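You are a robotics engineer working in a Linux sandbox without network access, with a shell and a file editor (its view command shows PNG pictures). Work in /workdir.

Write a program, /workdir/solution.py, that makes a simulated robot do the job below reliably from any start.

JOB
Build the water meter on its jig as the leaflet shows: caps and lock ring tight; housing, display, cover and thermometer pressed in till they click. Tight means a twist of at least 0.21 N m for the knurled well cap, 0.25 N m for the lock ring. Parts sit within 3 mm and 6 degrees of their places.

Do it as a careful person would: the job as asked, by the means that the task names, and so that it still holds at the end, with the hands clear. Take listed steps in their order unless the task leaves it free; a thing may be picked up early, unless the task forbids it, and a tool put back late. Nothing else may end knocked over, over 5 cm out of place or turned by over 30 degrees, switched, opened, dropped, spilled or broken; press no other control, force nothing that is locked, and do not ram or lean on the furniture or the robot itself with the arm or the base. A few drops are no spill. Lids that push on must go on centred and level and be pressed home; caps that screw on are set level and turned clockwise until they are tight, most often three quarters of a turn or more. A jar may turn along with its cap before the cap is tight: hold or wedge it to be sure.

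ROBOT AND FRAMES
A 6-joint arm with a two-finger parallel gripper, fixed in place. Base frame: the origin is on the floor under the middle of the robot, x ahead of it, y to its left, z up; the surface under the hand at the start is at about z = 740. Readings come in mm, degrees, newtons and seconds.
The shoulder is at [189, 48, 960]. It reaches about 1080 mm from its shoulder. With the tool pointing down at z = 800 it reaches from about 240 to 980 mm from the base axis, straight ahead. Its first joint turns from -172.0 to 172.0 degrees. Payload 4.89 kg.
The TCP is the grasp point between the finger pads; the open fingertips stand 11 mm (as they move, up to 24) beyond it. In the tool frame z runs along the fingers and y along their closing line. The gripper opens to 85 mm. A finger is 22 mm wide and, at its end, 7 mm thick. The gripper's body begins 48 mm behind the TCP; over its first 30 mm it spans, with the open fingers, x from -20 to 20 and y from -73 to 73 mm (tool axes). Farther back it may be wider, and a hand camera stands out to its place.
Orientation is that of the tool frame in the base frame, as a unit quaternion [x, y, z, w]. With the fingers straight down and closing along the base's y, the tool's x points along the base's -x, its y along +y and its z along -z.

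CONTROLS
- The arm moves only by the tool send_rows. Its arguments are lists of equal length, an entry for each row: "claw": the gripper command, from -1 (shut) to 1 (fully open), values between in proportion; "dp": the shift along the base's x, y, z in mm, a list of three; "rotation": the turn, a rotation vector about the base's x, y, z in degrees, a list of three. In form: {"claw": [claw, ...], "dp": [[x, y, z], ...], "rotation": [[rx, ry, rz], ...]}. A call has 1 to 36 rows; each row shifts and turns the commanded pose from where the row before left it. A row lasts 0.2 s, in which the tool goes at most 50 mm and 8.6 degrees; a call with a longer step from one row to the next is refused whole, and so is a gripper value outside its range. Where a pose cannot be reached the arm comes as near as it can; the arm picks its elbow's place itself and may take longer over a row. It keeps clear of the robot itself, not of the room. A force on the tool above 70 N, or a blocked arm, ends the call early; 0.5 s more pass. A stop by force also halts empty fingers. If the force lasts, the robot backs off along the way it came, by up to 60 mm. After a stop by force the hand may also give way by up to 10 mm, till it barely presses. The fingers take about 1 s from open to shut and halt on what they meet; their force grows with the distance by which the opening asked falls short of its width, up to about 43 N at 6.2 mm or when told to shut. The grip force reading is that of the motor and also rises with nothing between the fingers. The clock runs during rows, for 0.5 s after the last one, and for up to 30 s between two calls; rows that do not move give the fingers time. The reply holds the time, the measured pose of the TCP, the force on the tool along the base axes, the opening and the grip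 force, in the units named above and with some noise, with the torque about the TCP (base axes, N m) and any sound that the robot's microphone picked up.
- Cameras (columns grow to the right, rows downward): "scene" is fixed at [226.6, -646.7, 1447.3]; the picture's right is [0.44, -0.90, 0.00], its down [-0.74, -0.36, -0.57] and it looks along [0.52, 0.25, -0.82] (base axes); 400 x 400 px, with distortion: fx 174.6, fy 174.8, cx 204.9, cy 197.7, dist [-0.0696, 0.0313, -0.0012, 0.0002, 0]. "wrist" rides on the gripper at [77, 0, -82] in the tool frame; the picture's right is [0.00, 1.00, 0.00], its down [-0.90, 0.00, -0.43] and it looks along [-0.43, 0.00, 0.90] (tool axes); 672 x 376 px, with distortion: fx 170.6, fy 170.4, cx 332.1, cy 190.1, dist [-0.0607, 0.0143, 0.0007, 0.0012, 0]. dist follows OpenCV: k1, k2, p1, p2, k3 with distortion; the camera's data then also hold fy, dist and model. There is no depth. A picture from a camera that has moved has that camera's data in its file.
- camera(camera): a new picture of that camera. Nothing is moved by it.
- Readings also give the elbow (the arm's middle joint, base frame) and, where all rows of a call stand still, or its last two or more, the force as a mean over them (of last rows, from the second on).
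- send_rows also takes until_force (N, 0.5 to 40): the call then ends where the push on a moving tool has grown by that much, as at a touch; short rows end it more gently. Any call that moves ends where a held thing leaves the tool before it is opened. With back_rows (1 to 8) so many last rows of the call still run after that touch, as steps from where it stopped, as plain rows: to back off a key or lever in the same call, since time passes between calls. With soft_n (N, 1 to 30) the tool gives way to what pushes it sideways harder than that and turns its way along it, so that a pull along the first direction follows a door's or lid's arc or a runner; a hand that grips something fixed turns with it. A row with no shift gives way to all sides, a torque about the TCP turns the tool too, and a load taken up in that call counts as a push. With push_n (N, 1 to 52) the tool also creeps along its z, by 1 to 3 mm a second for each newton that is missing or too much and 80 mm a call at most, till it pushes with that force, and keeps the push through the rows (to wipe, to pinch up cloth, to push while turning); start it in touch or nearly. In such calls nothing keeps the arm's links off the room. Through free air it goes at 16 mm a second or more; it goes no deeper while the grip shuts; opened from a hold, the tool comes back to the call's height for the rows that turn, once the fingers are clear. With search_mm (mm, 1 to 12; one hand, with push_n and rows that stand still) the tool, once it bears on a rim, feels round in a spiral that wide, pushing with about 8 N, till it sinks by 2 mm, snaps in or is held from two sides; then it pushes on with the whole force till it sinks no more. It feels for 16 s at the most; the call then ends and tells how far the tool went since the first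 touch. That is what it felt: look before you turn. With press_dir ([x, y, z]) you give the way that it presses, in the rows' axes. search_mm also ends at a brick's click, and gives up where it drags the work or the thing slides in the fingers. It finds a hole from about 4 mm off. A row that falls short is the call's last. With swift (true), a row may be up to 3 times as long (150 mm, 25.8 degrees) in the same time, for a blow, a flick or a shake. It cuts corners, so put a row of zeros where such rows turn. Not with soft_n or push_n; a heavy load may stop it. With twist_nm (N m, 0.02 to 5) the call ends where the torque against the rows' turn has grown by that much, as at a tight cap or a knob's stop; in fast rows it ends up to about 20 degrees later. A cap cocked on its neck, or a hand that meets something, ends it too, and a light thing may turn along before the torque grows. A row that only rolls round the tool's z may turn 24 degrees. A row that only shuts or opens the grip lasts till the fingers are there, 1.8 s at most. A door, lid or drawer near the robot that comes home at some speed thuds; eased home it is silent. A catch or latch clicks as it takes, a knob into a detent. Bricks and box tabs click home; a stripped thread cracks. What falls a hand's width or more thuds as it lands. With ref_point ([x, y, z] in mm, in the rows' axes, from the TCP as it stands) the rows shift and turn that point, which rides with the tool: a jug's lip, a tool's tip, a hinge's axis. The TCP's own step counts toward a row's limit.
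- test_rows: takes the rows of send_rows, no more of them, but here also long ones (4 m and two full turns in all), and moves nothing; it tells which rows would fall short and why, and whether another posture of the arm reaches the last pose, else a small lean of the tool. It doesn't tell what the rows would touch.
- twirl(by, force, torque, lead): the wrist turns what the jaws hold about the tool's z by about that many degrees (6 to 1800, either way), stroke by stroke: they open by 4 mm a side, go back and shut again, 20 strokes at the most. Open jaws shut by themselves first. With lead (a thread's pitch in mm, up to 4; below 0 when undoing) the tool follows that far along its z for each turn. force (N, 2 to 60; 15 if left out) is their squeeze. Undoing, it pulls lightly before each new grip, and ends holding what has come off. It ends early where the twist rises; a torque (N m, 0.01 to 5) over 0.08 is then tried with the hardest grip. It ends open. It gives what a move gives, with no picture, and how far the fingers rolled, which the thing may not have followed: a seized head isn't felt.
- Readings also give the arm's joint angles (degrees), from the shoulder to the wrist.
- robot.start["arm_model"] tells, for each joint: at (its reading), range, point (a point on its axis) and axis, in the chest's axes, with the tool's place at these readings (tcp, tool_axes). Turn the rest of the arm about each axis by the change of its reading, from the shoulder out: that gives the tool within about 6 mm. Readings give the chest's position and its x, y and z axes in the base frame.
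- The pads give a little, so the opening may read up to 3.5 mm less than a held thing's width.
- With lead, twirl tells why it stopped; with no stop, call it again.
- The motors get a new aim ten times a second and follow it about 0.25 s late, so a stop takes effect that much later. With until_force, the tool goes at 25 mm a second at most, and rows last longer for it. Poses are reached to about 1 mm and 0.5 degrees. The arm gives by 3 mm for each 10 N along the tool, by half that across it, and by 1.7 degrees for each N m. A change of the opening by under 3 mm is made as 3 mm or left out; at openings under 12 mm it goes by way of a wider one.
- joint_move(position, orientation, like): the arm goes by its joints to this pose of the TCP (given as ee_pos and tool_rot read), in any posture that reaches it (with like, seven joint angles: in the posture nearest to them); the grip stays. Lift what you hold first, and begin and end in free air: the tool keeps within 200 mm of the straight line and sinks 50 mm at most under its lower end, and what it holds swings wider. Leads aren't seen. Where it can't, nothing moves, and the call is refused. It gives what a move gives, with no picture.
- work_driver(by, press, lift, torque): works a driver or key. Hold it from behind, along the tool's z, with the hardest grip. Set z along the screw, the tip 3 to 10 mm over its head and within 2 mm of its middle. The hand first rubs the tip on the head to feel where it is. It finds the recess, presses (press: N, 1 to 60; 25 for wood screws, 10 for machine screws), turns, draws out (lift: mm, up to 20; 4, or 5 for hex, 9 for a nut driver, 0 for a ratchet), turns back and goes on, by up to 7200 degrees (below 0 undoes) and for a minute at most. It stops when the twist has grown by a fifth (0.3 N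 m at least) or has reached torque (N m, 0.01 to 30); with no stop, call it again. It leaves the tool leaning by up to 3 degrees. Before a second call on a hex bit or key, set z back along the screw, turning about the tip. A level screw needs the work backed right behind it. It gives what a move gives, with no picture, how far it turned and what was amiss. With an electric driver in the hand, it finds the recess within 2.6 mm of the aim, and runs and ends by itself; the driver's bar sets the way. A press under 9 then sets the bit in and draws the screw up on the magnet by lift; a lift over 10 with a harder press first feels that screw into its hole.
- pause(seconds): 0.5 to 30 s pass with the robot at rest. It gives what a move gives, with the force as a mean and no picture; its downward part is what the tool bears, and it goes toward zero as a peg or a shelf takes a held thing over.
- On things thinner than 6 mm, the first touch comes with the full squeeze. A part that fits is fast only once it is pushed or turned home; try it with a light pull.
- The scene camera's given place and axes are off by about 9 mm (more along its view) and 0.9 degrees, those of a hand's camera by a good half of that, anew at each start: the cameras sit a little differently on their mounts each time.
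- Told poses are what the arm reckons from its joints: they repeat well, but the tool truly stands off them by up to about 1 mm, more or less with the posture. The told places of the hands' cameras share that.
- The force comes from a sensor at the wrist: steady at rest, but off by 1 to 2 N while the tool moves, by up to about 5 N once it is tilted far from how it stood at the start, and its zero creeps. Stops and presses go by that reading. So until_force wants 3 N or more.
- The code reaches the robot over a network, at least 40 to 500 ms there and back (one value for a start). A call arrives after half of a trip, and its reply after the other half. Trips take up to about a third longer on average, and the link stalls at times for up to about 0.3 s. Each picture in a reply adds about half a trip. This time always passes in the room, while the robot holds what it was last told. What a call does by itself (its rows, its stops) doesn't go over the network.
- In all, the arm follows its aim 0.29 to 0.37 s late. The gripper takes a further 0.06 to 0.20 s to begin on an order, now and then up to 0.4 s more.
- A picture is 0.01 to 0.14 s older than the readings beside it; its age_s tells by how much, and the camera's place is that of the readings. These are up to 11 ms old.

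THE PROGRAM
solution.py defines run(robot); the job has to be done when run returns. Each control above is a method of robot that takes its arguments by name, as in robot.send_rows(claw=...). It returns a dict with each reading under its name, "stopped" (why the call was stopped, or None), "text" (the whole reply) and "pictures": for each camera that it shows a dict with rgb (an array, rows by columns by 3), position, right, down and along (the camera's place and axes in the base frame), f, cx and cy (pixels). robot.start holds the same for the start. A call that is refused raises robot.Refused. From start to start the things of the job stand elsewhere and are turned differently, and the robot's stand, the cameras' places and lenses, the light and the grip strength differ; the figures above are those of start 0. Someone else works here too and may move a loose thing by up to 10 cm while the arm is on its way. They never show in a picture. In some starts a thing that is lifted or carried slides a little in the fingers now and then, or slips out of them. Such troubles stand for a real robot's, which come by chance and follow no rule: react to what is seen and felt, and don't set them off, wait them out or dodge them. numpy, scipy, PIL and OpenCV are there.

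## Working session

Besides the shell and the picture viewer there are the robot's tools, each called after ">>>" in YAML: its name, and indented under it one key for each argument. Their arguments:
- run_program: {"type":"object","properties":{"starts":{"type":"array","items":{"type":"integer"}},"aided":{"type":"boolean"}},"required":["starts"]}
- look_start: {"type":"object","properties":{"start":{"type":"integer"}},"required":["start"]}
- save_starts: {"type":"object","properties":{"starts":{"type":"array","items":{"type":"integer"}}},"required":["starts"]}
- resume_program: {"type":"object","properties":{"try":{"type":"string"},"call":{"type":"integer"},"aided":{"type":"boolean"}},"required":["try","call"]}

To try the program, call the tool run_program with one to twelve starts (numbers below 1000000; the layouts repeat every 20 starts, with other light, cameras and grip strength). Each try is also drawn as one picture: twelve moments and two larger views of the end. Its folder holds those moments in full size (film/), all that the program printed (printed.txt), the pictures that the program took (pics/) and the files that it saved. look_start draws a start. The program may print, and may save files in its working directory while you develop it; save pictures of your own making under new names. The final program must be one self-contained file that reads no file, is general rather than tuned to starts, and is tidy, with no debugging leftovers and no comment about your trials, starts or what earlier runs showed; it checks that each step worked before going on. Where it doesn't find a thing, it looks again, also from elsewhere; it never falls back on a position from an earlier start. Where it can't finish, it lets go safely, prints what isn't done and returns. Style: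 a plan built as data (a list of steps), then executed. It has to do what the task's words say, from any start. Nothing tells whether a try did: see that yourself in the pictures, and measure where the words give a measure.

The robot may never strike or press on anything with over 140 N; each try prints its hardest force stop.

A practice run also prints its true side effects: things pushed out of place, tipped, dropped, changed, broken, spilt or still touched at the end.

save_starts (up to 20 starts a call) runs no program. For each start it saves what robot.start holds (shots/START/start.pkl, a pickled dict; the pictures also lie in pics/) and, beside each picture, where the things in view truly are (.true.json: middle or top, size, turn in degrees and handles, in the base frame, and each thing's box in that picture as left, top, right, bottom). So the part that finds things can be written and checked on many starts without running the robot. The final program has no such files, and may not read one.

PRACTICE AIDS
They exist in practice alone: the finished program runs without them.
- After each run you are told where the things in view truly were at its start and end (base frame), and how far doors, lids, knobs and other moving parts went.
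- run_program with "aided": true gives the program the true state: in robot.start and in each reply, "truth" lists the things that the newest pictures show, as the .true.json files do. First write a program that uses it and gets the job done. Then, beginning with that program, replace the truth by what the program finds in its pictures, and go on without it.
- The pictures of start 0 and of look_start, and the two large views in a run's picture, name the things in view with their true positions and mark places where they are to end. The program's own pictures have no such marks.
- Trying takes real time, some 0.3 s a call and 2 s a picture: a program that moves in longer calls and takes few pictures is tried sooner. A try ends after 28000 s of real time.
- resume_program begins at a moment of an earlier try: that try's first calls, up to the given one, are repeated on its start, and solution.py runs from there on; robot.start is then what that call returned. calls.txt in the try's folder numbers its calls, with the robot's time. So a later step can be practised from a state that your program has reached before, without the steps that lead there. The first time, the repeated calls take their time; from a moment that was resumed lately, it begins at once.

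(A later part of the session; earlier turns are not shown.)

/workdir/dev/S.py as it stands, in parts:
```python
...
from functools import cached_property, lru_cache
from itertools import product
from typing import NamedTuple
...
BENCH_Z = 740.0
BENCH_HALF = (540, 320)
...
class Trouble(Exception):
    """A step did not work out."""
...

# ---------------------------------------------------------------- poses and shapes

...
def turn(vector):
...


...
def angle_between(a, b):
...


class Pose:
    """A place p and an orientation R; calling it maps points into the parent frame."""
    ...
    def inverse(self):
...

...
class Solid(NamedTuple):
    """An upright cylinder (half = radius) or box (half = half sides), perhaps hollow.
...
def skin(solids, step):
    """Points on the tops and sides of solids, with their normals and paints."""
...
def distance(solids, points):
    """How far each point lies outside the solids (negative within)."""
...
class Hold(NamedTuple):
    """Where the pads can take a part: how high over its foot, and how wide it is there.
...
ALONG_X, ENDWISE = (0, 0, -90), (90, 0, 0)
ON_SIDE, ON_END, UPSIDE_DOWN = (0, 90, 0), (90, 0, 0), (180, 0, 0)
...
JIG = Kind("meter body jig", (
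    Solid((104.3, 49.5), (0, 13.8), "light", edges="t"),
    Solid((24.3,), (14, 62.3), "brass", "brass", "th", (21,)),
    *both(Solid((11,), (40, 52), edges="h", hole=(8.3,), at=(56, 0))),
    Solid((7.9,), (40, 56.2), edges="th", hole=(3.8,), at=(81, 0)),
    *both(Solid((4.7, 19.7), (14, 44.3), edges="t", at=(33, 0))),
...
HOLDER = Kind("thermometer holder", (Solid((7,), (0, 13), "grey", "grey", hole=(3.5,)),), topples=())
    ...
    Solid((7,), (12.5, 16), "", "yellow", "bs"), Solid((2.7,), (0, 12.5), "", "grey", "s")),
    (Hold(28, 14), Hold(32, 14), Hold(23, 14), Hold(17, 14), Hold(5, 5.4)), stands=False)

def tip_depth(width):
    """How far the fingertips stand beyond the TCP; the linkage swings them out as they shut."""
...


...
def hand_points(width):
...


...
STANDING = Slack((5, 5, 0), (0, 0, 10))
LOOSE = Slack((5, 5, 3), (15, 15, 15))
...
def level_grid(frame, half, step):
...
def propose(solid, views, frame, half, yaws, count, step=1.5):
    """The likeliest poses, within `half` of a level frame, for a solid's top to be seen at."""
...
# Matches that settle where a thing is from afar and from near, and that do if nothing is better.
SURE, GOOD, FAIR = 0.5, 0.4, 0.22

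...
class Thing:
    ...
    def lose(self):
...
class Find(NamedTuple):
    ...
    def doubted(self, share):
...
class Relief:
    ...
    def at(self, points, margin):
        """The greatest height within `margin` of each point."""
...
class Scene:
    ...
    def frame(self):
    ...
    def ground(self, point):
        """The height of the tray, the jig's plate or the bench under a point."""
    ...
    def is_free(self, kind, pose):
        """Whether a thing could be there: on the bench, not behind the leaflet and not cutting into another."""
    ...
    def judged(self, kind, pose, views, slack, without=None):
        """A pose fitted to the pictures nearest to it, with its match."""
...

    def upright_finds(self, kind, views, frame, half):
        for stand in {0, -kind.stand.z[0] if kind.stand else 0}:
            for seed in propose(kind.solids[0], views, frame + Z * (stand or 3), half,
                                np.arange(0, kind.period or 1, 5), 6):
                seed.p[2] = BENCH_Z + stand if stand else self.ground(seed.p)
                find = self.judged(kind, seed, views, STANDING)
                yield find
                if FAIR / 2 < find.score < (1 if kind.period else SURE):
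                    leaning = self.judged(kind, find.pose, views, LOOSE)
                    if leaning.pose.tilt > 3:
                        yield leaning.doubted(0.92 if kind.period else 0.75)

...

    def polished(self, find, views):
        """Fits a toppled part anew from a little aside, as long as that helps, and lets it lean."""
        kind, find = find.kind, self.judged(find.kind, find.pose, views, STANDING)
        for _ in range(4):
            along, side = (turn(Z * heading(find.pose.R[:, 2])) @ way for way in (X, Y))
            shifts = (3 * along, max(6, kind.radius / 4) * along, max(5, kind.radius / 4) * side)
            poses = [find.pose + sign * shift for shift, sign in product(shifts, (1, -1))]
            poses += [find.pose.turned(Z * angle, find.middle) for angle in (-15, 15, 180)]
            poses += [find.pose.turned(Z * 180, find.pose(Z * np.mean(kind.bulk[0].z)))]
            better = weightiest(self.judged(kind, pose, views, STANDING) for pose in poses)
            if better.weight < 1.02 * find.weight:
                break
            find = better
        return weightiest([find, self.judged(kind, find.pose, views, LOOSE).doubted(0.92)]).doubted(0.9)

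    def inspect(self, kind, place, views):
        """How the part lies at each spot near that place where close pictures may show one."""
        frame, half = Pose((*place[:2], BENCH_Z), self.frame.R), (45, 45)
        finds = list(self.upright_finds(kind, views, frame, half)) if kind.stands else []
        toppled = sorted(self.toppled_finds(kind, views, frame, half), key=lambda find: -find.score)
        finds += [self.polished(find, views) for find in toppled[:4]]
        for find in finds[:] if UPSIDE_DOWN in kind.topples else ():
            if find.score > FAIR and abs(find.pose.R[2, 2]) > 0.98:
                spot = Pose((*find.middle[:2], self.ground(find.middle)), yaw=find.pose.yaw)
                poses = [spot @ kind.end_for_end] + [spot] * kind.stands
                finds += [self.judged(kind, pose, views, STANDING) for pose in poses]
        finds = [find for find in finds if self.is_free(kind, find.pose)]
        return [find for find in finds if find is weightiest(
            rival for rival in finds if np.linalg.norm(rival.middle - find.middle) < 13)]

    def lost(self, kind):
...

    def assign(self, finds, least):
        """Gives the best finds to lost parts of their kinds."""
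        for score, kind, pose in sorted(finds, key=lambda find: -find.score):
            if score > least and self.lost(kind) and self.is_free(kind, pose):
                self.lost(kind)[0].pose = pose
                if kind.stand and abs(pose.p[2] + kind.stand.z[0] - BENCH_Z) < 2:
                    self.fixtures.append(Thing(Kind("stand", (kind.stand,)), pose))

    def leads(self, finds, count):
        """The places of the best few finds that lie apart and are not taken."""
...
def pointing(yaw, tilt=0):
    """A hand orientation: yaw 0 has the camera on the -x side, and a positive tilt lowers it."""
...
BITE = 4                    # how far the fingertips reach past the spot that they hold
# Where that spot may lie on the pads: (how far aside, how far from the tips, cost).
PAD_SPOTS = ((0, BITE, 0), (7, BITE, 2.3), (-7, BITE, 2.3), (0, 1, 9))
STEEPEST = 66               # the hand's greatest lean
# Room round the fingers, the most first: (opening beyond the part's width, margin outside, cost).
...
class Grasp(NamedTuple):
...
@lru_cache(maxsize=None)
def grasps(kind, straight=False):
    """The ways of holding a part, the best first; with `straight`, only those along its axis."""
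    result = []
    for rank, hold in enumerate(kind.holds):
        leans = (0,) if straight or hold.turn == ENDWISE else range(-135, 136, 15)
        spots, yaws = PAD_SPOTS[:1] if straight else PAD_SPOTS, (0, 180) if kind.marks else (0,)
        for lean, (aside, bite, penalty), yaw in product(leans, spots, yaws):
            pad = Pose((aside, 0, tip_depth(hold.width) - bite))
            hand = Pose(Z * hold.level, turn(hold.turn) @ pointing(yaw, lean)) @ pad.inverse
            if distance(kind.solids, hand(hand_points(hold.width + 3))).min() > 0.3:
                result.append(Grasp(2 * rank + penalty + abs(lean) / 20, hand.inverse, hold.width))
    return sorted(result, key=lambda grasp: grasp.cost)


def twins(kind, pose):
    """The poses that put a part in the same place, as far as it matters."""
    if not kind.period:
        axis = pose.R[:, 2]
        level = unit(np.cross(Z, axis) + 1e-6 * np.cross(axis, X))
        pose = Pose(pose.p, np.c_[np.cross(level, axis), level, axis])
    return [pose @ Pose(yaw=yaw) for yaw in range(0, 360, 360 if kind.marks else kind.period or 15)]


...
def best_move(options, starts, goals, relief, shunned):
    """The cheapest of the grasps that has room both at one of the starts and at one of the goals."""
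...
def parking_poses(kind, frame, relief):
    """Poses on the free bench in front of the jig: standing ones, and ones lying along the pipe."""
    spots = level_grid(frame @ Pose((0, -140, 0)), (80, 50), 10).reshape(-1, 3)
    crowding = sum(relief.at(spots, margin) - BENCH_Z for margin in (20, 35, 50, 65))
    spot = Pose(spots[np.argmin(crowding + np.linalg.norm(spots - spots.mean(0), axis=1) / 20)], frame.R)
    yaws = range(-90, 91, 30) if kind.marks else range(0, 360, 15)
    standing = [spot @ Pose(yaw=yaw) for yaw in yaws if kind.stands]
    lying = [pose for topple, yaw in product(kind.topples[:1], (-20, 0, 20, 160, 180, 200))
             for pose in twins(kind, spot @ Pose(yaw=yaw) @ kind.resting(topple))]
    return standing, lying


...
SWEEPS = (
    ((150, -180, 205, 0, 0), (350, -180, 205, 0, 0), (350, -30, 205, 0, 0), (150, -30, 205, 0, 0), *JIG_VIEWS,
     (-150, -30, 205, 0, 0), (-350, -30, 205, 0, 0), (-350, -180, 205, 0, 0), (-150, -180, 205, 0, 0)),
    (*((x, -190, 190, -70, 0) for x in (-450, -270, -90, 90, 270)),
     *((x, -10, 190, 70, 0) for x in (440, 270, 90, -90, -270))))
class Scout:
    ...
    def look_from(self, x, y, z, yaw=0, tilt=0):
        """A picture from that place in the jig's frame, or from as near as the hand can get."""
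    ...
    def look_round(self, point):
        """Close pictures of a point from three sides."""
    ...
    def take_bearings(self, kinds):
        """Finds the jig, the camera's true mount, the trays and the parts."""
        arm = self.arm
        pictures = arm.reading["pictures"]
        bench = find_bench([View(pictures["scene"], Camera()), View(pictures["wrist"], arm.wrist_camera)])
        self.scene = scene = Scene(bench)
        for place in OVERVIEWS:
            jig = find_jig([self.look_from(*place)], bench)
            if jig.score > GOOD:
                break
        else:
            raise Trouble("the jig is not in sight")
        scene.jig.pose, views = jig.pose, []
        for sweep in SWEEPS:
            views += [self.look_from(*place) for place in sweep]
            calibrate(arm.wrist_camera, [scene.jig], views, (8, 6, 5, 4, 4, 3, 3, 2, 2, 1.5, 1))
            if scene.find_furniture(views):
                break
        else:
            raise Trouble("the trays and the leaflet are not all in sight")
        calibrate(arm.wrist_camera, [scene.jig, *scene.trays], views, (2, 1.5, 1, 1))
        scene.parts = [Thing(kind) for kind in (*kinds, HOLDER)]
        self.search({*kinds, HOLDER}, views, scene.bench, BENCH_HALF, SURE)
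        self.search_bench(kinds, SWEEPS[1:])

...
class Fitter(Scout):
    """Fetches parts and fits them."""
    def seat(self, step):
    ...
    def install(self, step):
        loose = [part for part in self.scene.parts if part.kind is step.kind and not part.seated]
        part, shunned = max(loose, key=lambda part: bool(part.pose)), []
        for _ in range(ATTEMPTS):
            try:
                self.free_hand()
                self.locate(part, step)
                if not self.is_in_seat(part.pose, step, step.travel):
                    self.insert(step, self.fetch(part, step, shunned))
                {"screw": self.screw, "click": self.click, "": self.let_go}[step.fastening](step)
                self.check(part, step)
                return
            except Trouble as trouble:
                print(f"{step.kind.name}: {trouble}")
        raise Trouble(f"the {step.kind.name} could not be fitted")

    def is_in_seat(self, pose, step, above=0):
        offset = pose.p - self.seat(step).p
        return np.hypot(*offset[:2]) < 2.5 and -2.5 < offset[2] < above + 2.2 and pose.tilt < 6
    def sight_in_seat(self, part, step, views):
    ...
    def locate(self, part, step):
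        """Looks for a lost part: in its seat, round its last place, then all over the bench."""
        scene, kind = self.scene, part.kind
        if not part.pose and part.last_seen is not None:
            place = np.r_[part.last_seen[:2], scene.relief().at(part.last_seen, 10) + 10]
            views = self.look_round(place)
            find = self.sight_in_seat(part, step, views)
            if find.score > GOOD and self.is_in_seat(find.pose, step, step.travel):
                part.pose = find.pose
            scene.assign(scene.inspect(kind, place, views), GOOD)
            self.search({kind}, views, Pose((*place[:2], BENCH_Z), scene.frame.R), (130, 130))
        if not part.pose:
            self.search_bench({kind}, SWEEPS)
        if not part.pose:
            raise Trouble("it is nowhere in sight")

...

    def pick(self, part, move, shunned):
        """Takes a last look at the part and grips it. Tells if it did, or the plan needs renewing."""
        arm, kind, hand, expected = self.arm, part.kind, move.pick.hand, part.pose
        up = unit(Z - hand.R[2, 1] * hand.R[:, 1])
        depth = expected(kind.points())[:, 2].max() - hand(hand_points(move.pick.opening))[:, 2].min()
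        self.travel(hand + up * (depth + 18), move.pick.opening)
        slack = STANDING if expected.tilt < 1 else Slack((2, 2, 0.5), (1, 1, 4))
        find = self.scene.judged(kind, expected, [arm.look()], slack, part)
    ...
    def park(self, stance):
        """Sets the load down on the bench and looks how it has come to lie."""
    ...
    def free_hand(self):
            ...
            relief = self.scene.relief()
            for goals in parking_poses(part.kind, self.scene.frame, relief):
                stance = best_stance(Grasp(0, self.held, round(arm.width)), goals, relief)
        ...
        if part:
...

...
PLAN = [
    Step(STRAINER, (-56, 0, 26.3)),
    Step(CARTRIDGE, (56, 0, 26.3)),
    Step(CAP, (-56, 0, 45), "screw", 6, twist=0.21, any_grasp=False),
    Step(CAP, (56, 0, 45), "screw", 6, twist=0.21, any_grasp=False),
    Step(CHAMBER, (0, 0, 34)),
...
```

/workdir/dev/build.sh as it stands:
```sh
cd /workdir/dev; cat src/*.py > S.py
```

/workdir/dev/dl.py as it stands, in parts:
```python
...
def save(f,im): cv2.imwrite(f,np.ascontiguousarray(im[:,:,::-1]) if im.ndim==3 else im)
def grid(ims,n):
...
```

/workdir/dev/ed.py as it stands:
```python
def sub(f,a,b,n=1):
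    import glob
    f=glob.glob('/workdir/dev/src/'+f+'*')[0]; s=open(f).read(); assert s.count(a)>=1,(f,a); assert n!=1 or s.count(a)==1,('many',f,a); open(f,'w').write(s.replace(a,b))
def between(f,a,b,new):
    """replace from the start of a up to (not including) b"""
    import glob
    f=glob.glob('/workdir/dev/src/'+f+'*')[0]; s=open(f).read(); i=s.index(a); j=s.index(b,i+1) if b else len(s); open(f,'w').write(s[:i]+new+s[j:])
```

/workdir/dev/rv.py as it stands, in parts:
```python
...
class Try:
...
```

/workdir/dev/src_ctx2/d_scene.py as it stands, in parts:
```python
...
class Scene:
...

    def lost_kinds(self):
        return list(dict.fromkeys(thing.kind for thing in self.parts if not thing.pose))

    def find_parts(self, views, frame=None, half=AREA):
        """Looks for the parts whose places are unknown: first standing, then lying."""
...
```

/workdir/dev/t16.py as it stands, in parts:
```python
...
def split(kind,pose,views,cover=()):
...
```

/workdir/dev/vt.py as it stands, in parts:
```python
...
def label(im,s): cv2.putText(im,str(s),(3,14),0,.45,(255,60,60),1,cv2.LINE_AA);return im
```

```bash
cd /workdir/dev; cat > p8.py <<'EOF'
from ed import *
sub('a_','from itertools import product','from itertools import islice, product')
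sub('d_','SURE, GOOD, FAIR = 0.5, 0.4, 0.22','SURE, GOOD, FAIR = 0.5, 0.38, 0.22')
between('d_','    def upright_finds(','    def polished','''    def free_poses(self, kind, poses, count):
        return islice((pose for pose in poses if self.is_free(kind, pose)), count)

    def grounded(self, pose):
        return pose + Z * (self.ground(pose.p) - pose.p[2])

    def upright_finds(self, kind, views, frame, half):
        for stand in {0, -kind.stand.z[0] if kind.stand else 0}:
            seeds = propose(kind.solids[0], views, frame + Z * (stand or 3), half, np.arange(0, kind.period or 1, 5), 40)
            for seed in self.free_poses(kind, seeds if stand else map(self.grounded, seeds), 6):
                find = self.judged(kind, seed, views, STANDING)
                yield find
                if FAIR / 2 < find.score < (1 if kind.period else SURE):
                    leaning = self.judged(kind, find.pose, views, LOOSE)
                    if leaning.pose.tilt > 3:
                        yield leaning.doubted(0.92 if kind.period else 0.75)

    def toppled_finds(self, kind, views, frame, half):
        for topple, solid in product(kind.topples, kind.bulk):
            resting = kind.resting(topple)
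            points = resting(skin((solid,), 1.2)[0])
            low, high = points.min(0), points.max(0)
            middle, is_round = (low + high) / 2, topple == UPSIDE_DOWN and not kind.period
            widest = high[2] if is_round or kind.period and topple[0] % 90 == 0 else middle[2]
            shadow = Solid(tuple((high - low)[:2 - is_round] / 2), (0, widest), solid.side)
            seeds = propose(shadow, views, frame + 3 * Z, half, np.arange(0, 1 if is_round else 180, 10), 30)
            poses = (self.grounded(seed) @ Pose(yaw=yaw) @ (resting - middle * (1, 1, 0))
                     for seed, yaw in product(seeds, (0, 180)[:2 - is_round]))
            for pose in self.free_poses(kind, poses, 4 if is_round else 10):
                yield self.judged(kind, pose, views, STANDING).doubted(0.9)

    def perched_finds(self, kind, views, frame, half):
        """Upright or askew on top of the jig and what is built on it."""
        top = max(thing.pose.p[2] + thing.kind.height for thing in (self.jig, *self.parts) if thing.pose)
        for rise in np.arange(20, top - BENCH_Z + 6, 7):
            for seed in propose(kind.solids[0], views, frame + Z * rise, half, np.arange(0, kind.period or 1, 5), 2):
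                find = self.judged(kind, seed, views, LOOSE)
                if find.score > FAIR / 2:
                    yield self.judged(kind, find.pose, views, LOOSE).doubted(0.85)

''')
sub('d_','''        toppled = sorted(''','''        if distance(JIG.solids[1:], self.jig.pose.inverse(np.r_[place[:2], BENCH_Z + 30])) < 45:
            finds += self.perched_finds(kind, views, frame, half)
        toppled = sorted(''')
sub('d_','''spot = Pose((*find.middle[:2], self.ground(find.middle)), yaw=find.pose.yaw)''','''spot = self.grounded(Pose(find.middle, yaw=find.pose.yaw))''')
between('g_','''        self.search({*kinds, HOLDER}''','# ------------------------------','''        scene.assign([find for kind in scene.lost_kinds() if kind.stands
                      for find in scene.upright_finds(kind, views, scene.bench, BENCH_HALF)], SURE)
        hunches = self.search(scene.lost_kinds(), views, scene.bench, BENCH_HALF)
        self.search_bench([kind for kind in scene.lost_kinds() if kind.holds], SWEEPS[1:], hunches)

    def search(self, kinds, views, frame, half):
        """Takes a close look where the pictures hint at lost parts. Gives all that it made out there."""
        scene, close = self.scene, []
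        for kind in filter(scene.lost, kinds):
            hints = [*(scene.upright_finds(kind, views, frame, half) if kind.stands else ()),
                     *scene.toppled_finds(kind, views, frame, half)]
            for place in scene.leads(hints, 2 + len(scene.lost(kind))):
                if scene.lost(kind):
                    close += scene.inspect(kind, place, self.look_round(place))
                    scene.assign(close, GOOD)
        return close

    def search_bench(self, kinds, sweeps, hunches):
        """Searches the whole bench; for what stays lost, the best of the weak finds has to do."""
        for sweep in sweeps:
            if any(map(self.scene.lost, kinds)):
                views = [self.look_from(*place) for place in sweep]
                hunches = hunches + self.search(kinds, views, self.scene.bench, BENCH_HALF)
        self.scene.assign(hunches, FAIR)


''')
sub('d_','''    def assign(self''','''    def lost_kinds(self):
        return list(dict.fromkeys(thing.kind for thing in self.parts if not thing.pose))

    def assign(self''')
between('g_','''        scene, kind = self.scene, part.kind
        if not part.pose and''','''    def pick(''','''        scene, kind, hunches = self.scene, part.kind, []
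        if not part.pose and part.last_seen is not None:
            place = np.r_[part.last_seen[:2], scene.relief().at(part.last_seen, 10) + 10]
            views = self.look_round(place)
            find = self.sight_in_seat(part, step, views)
            if find.score > GOOD and self.is_in_seat(find.pose, step, step.travel):
                part.pose = find.pose
                return
            hunches = scene.inspect(kind, place, views)
            scene.assign(hunches, GOOD)
            hunches += self.search([kind], views, Pose((*place[:2], BENCH_Z), scene.frame.R), (130, 130))
        if not part.pose:
            self.search_bench([kind], SWEEPS, hunches)
        if not part.pose:
            raise Lost(f"the {kind.name} is nowhere in sight")

    def plan(self, part, step, shunned, done):
        """The next move: to the seat, or else to a free spot from which to take it anew.

        Firm grasps come before shallow ones, and no kind of move that is in `done` is made twice.
        """
        kind, relief = part.kind, self.scene.relief(part)
        goals = {"seat": twins(kind, self.seat(step)), **parking_poses(kind, self.scene.frame, relief)}
        for shallow, way in product((False, True), goals):
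            if (shallow, way) not in done:
                options = grasps(kind, shallow, way == "seat" and not step.any_grasp)
                move = best_move(options, twins(kind, part.pose), goals[way], relief, shunned)
                if move.grasp:
                    return move, (shallow, way)
        part.lose()
        raise Trouble("there is no room to take it")

    def fetch(self, part, step, shunned):
        """Takes the part in a grasp that suits its seat. Gives the move that is planned for it."""
        done = []
        for _ in range(8):
            move, (shallow, way) = self.plan(part, step, shunned, done)
            try:
                taken = self.pick(part, move, shunned)
            except OutOfReach:
                shunned.append(move.pick.hand.R)
                raise
            if taken and way == "seat":
                return move
            if taken:
                self.park(move.place)
                done += [(False, way), (shallow, way)]
        raise Trouble("no grasp suits its seat")

''')
sub('g_','for goals in parking_poses(part.kind, self.scene.frame, relief):','for goals in parking_poses(part.kind, self.scene.frame, relief).values():')
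sub('g_','''            except Trouble as trouble:
                print(f"{step.kind.name}: {trouble}")
''','''            except Trouble as trouble:
                print(f"{step.kind.name}: {trouble}")
                searches += isinstance(trouble, Lost)
                if searches == 2:
                    break
''')
sub('g_','part, shunned = max(loose, key=lambda part: bool(part.pose)), []','part, shunned, searches = max(loose, key=lambda part: bool(part.pose)), [], 0')
sub('a_','''# ---------------------------------------------------------------- poses and shapes''','''class Lost(Trouble):
    """A part is not to be found."""


# ---------------------------------------------------------------- poses and shapes''')
sub('f_','    return standing, lying','    return {"standing": standing, "lying": lying}')
between('f_','# Where that spot','STEEPEST','''SHALLOW_BITE = 1            # where there is no room for more
PAD_SPOTS = ((0, 0), (7, 2.3), (-7, 2.3))       # how far aside on the pads that spot may lie, with the cost
''')
between('f_','def grasps(','def twins','''def grasps(kind, shallow, straight):
    """The ways of holding a part, the best first; with `straight`, only those along its axis."""
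    result = []
    for rank, hold in enumerate(kind.holds):
        leans = (0,) if straight else range(-135, 136, 15)
        spots, yaws = PAD_SPOTS[:1] if straight else PAD_SPOTS, (0, 180) if kind.marks else (0,)
        for lean, (aside, penalty), yaw in product((0,) if hold.turn == ENDWISE else leans, spots, yaws):
            pad = Pose((aside, 0, tip_depth(hold.width) - (SHALLOW_BITE if shallow else BITE)))
            hand = Pose(Z * hold.level, turn(hold.turn) @ pointing(yaw, lean)) @ pad.inverse
            if distance(kind.solids, hand(hand_points(hold.width + 3))).min() > 0.3:
                result.append(Grasp(2 * rank + penalty + abs(lean) / 20, hand.inverse, hold.width))
    return sorted(result, key=lambda grasp: grasp.cost)


''')
sub('b_','Hold(17, 14), Hold(5, 5.4)), stands=False)','Hold(17, 14), Hold(5, 5.4), Hold(18.75, 37.5, ENDWISE)),\n    stands=False)')
EOF
python3 p8.py; sh build.sh; cat > t29.py <<'EOF'
"""offline planner on recorded first states: t29.py run:start ... ; 'topple' = all topples of all kinds"""
from rv import *
import time
lean=lambda h:round(angle_between(h.R[:,2],-Z))
def chain(f,part,st):
    done=[]; txt=''
    for _ in range(4):
        t0=time.time()
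        try: m,(sh,way)=f.plan(part,st,[],done)
        except Trouble as e: return txt+' NONE',True
        txt+=f' [{way[:2]}{"!" if sh else ""} c{m.cost:.0f} g{m.grasp.cost:.0f} w{m.grasp.width:.0f} l{lean(m.pick.hand)}/{lean(m.place.hand)} +{m.pick.opening-m.grasp.width:.0f}/{m.place.opening-m.grasp.width:.0f} {time.time()-t0:.0f}s]'
        if way=='seat': return txt,bool(done) or sh or m.cost>6
        done+=[(False,way),(sh,way)]; part.pose=m.place.hand@m.grasp.held
    return txt+' LOOP',True
if __name__=='__main__':
  for a in [a for a in sys.argv[1:] if ':' in a]:
    t=Try(*a.split(':')); sc=t.scene(); f=Fitter.__new__(Fitter); f.scene=sc; out=[]
    only=[a for a in sys.argv[1:] if ':' not in a and a!='topple']
    for st in PLAN:
        part=[p for p in sc.parts if p.kind.name==st.kind.name and not p.seated][0]
        if part.pose and (not only or any(o in st.kind.name for o in only)):
            if 'topple' in sys.argv:
                for tp in st.kind.topples:
                    for yaw in (20,110,250):
                        part.pose=sc.frame@Pose((-30,-110,0),yaw=yaw)@st.kind.resting(tp); print(st.kind.name,tp,yaw,chain(f,part,st)[0],flush=True)
            else:
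                txt,odd=chain(f,part,st)
                if odd: out.append(st.kind.name.split()[-1]+txt)
        part.pose=f.seat(st); part.seated=True
    print(a,*out,sep=' | ',flush=True)
EOF
(timeout 560 python3 t29.py 17:137 16:117 16:100 16:113 17:133 17:128 16:108 17:139 > o1.txt 2>&1 &) ; timeout 560 python3 t29.py 16:119 16:107 17:211 17:203 17:201 17:212 16:118 16:116 16:109 16:110 >o2.txt 2>&1; sleep 5; cat o1.txt o2.txt
```

```text
17:137 | thermometer [ly! c15 g8 w14 l17/15 +7/14 19s] [se c12 g4 w14 l60/30 +14/14 2s]
16:117 | cell NONE | thermometer [ly c28 g12 w38 l45/0 +2/14 10s] [se c12 g4 w14 l60/30 +14/14 2s]
16:100 | thermometer [ly c27 g11 w14 l32/30 +2/14 12s] [se c12 g5 w14 l45/45 +14/14 2s]
16:113 | magnet [se c6 g2 w17 l0/0 +7/10 3s] | cell NONE | thermometer [ly c22 g14 w5 l15/15 +5/14 7s] [se c11 g4 w14 l60/30 +14/14 1s]
17:133 | thermometer [ly c27 g14 w5 l14/15 +2/14 8s] [se c11 g4 w14 l60/30 +14/14 2s]
17:128 | cell [st c11 g5 w14 l41/45 +14/14 5s] [se c0 g0 w14 l0/0 +14/14 0s] | thermometer [se c11 g5 w14 l42/45 +14/14 2s]
16:119 | cartridge [se c7 g4 w15 l30/30 +14/14 3s] | cap [st c6 g4 w31 l30/30 +14/14 2s] [se c0 g0 w31 l0/0 +14/14 0s] | cell NONE | block [se c7 g4 w44 l36/0 +14/14 0s] | thermometer [ly c8 g7 w14 l1/0 +10/14 8s] [se c12 g4 w14 l60/30 +14/14 3s]
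16:107
17:211 | magnet [se c8 g0 w17 l0/0 +5/10 3s] | thermometer [se c11 g5 w14 l44/45 +14/14 1s]
17:203 | thermometer [se c13 g4 w14 l61/30 +14/14 2s]
17:201 | magnet [se c11 g2 w17 l0/0 +5/10 4s] | thermometer [se c12 g5 w14 l45/45 +14/14 2s]
17:212 | thermometer [se c11 g5 w14 l43/45 +14/14 2s]
16:118 | cell NONE | block [st c13 g5 w44 l22/15 +5/14 1s] [se c2 g0 w30 l0/0 +14/10 0s] | thermometer [se c15 g7 w14 l31/60 +14/14 2s]
16:116 | thermometer [se c27 g7 w14 l31/60 +2/14 2s]
16:109 | cap [st c1 g1 w31 l15/15 +14/14 1s] [se c0 g0 w31 l0/0 +14/14 0s] | cap [st c4 g2 w31 l30/30 +14/14 1s] [se c0 g0 w31 l0/0 +14/14 0s] | thermometer [ly c13 g12 w38 l1/0 +14/14 8s] [se c12 g4 w14 l60/30 +14/14 2s]
16:110 | thermometer [ly c15 g12 w38 l30/0 +10/14 11s] [se c12 g4 w14 l60/30 +14/14 2s]
```

```bash
cd /workdir/dev; cat > t30.py <<'EOF'
from rv import *
ims=[]
for a in sys.argv[1:]:
    run,s,w=a.split(':'); sc=Try(run,s).scene()
    if w=='plug': sc.parts=[p for p in sc.parts if p.kind in(THERMOMETER,COVER,HOLDER)]
    p=[p for p in sc.parts if w in p.kind.name][0]; r=sc.relief(); g=level_grid(Pose((*p.middle[:2],740),sc.frame.R),(70,70),.5)
    h=r.at(g,1)[::-1]-740; im=cv2.applyColorMap(np.uint8(np.clip(h*6,0,255)),cv2.COLORMAP_TURBO)[:,:,::-1].copy()
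    ims.append(label(im,a))
dl.save('a.png',dl.grid(ims,5))
EOF
python3 t30.py 16:109:plug 16:110:plug 16:116:plug 16:100:plug 16:119:plug 16:118:plug 17:137:plug 17:133:plug 17:201:magnet 17:211:magnet
```

```text
(no output)
```

View /workdir/dev/a.png

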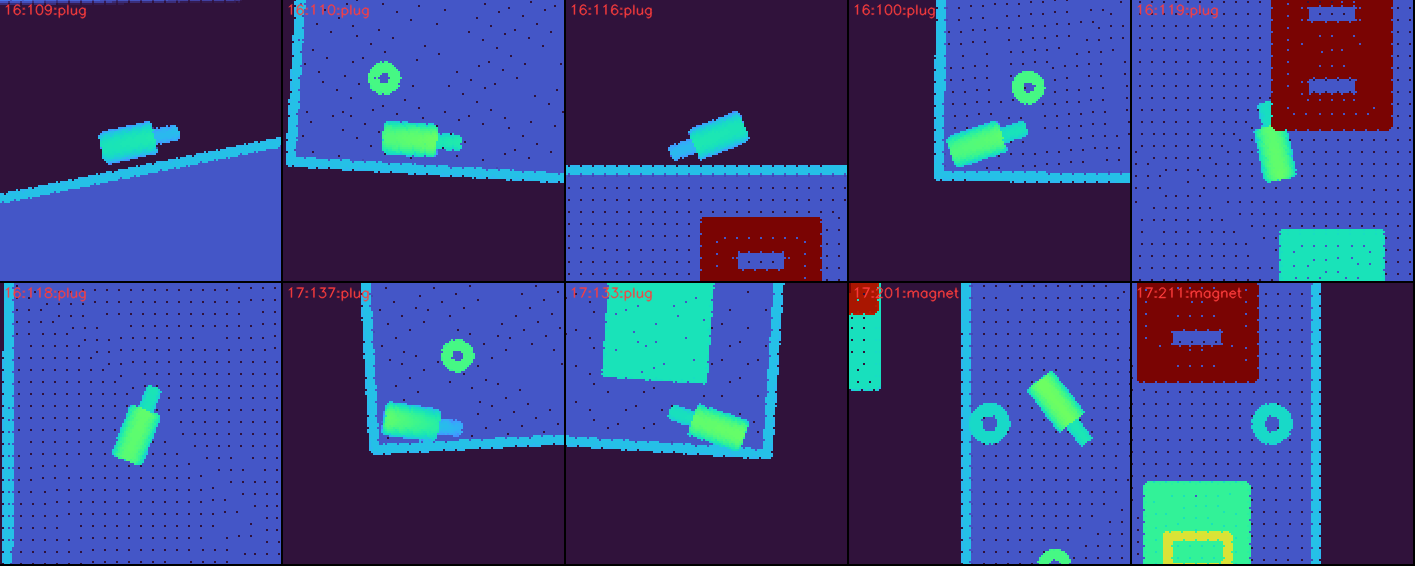

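```bash
cd /workdir; ls dev dev/src; wc -l dev/src/*.py; cat solution.py
```

```text
dev:
S.py
__pycache__
a.png
b.png
ba.py
bench_test.py
build.sh
c.png
cal.pkl
cal_20.pk
cal_40.pk
cal_60.pk
close.pkl
col.pkl
collect.py
dl.py
e1.py
e2.py
e3.py
e4.py
e5.py
e6.py
ed.py
leaf0.png
leaf1.png
leaf2.png
meas.py
o1.txt
o2.txt
p1.py
p2.py
p3.py
p4.py
p5.py
p6.py
p7.py
p8.py
pics.py
rb.py
rv.py
s.png
scene_0.pk
scene_1.pk
scene_11.pk
scene_12.pk
scene_13.pk
scene_14.pk
scene_15.pk
scene_17.pk
scene_19.pk
scene_3.pk
scene_4.pk
scene_5.pk
scene_7.pk
scene_8.pk
sheet.py
src
src_ctx2
src_ctx4
st1.py
st2.py
t1.py
t10.py
t11.py
t12.py
t13.py
t14.py
t15.py
t16.py
t17.py
t18.py
t19.py
t2.py
t20.py
t21.py
t22.py
t23.py
t24.py
t25.py
t26.py
t27.py
t28.py
t29.py
t3.py
t30.py
t4.py
t5.py
t6.py
t7.py
t8.py
t9.py
tr.py
tune.py
tv.sh
vt.py
w0.png
w1.png
x1.py
xp.py

dev/src:
a_geometry.py
b_models.py
c_vision.py
d_scene.py
e_arm.py
f_grasps.py
g_fitter.py
h_plan.py
  234 dev/src/a_geometry.py
  158 dev/src/b_models.py
  259 dev/src/c_vision.py
  297 dev/src/d_scene.py
  124 dev/src/e_arm.py
  106 dev/src/f_grasps.py
  399 dev/src/g_fitter.py
   41 dev/src/h_plan.py
 1618 total
import sys
sys.path.insert(0, "/workdir/dev")
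import tr, x1
run = tr.runner(extra={201: x1.flipper("STRAINER", "LOCK_RING", "MAGNET"), 203: x1.flipper("CHAMBER", "BELL", "SHIELD"),
                       211: x1.flipper("HOUSING", "DISPLAY", "CAP"), 212: x1.flipper("COVER", "CELL", "BOARD")})
```

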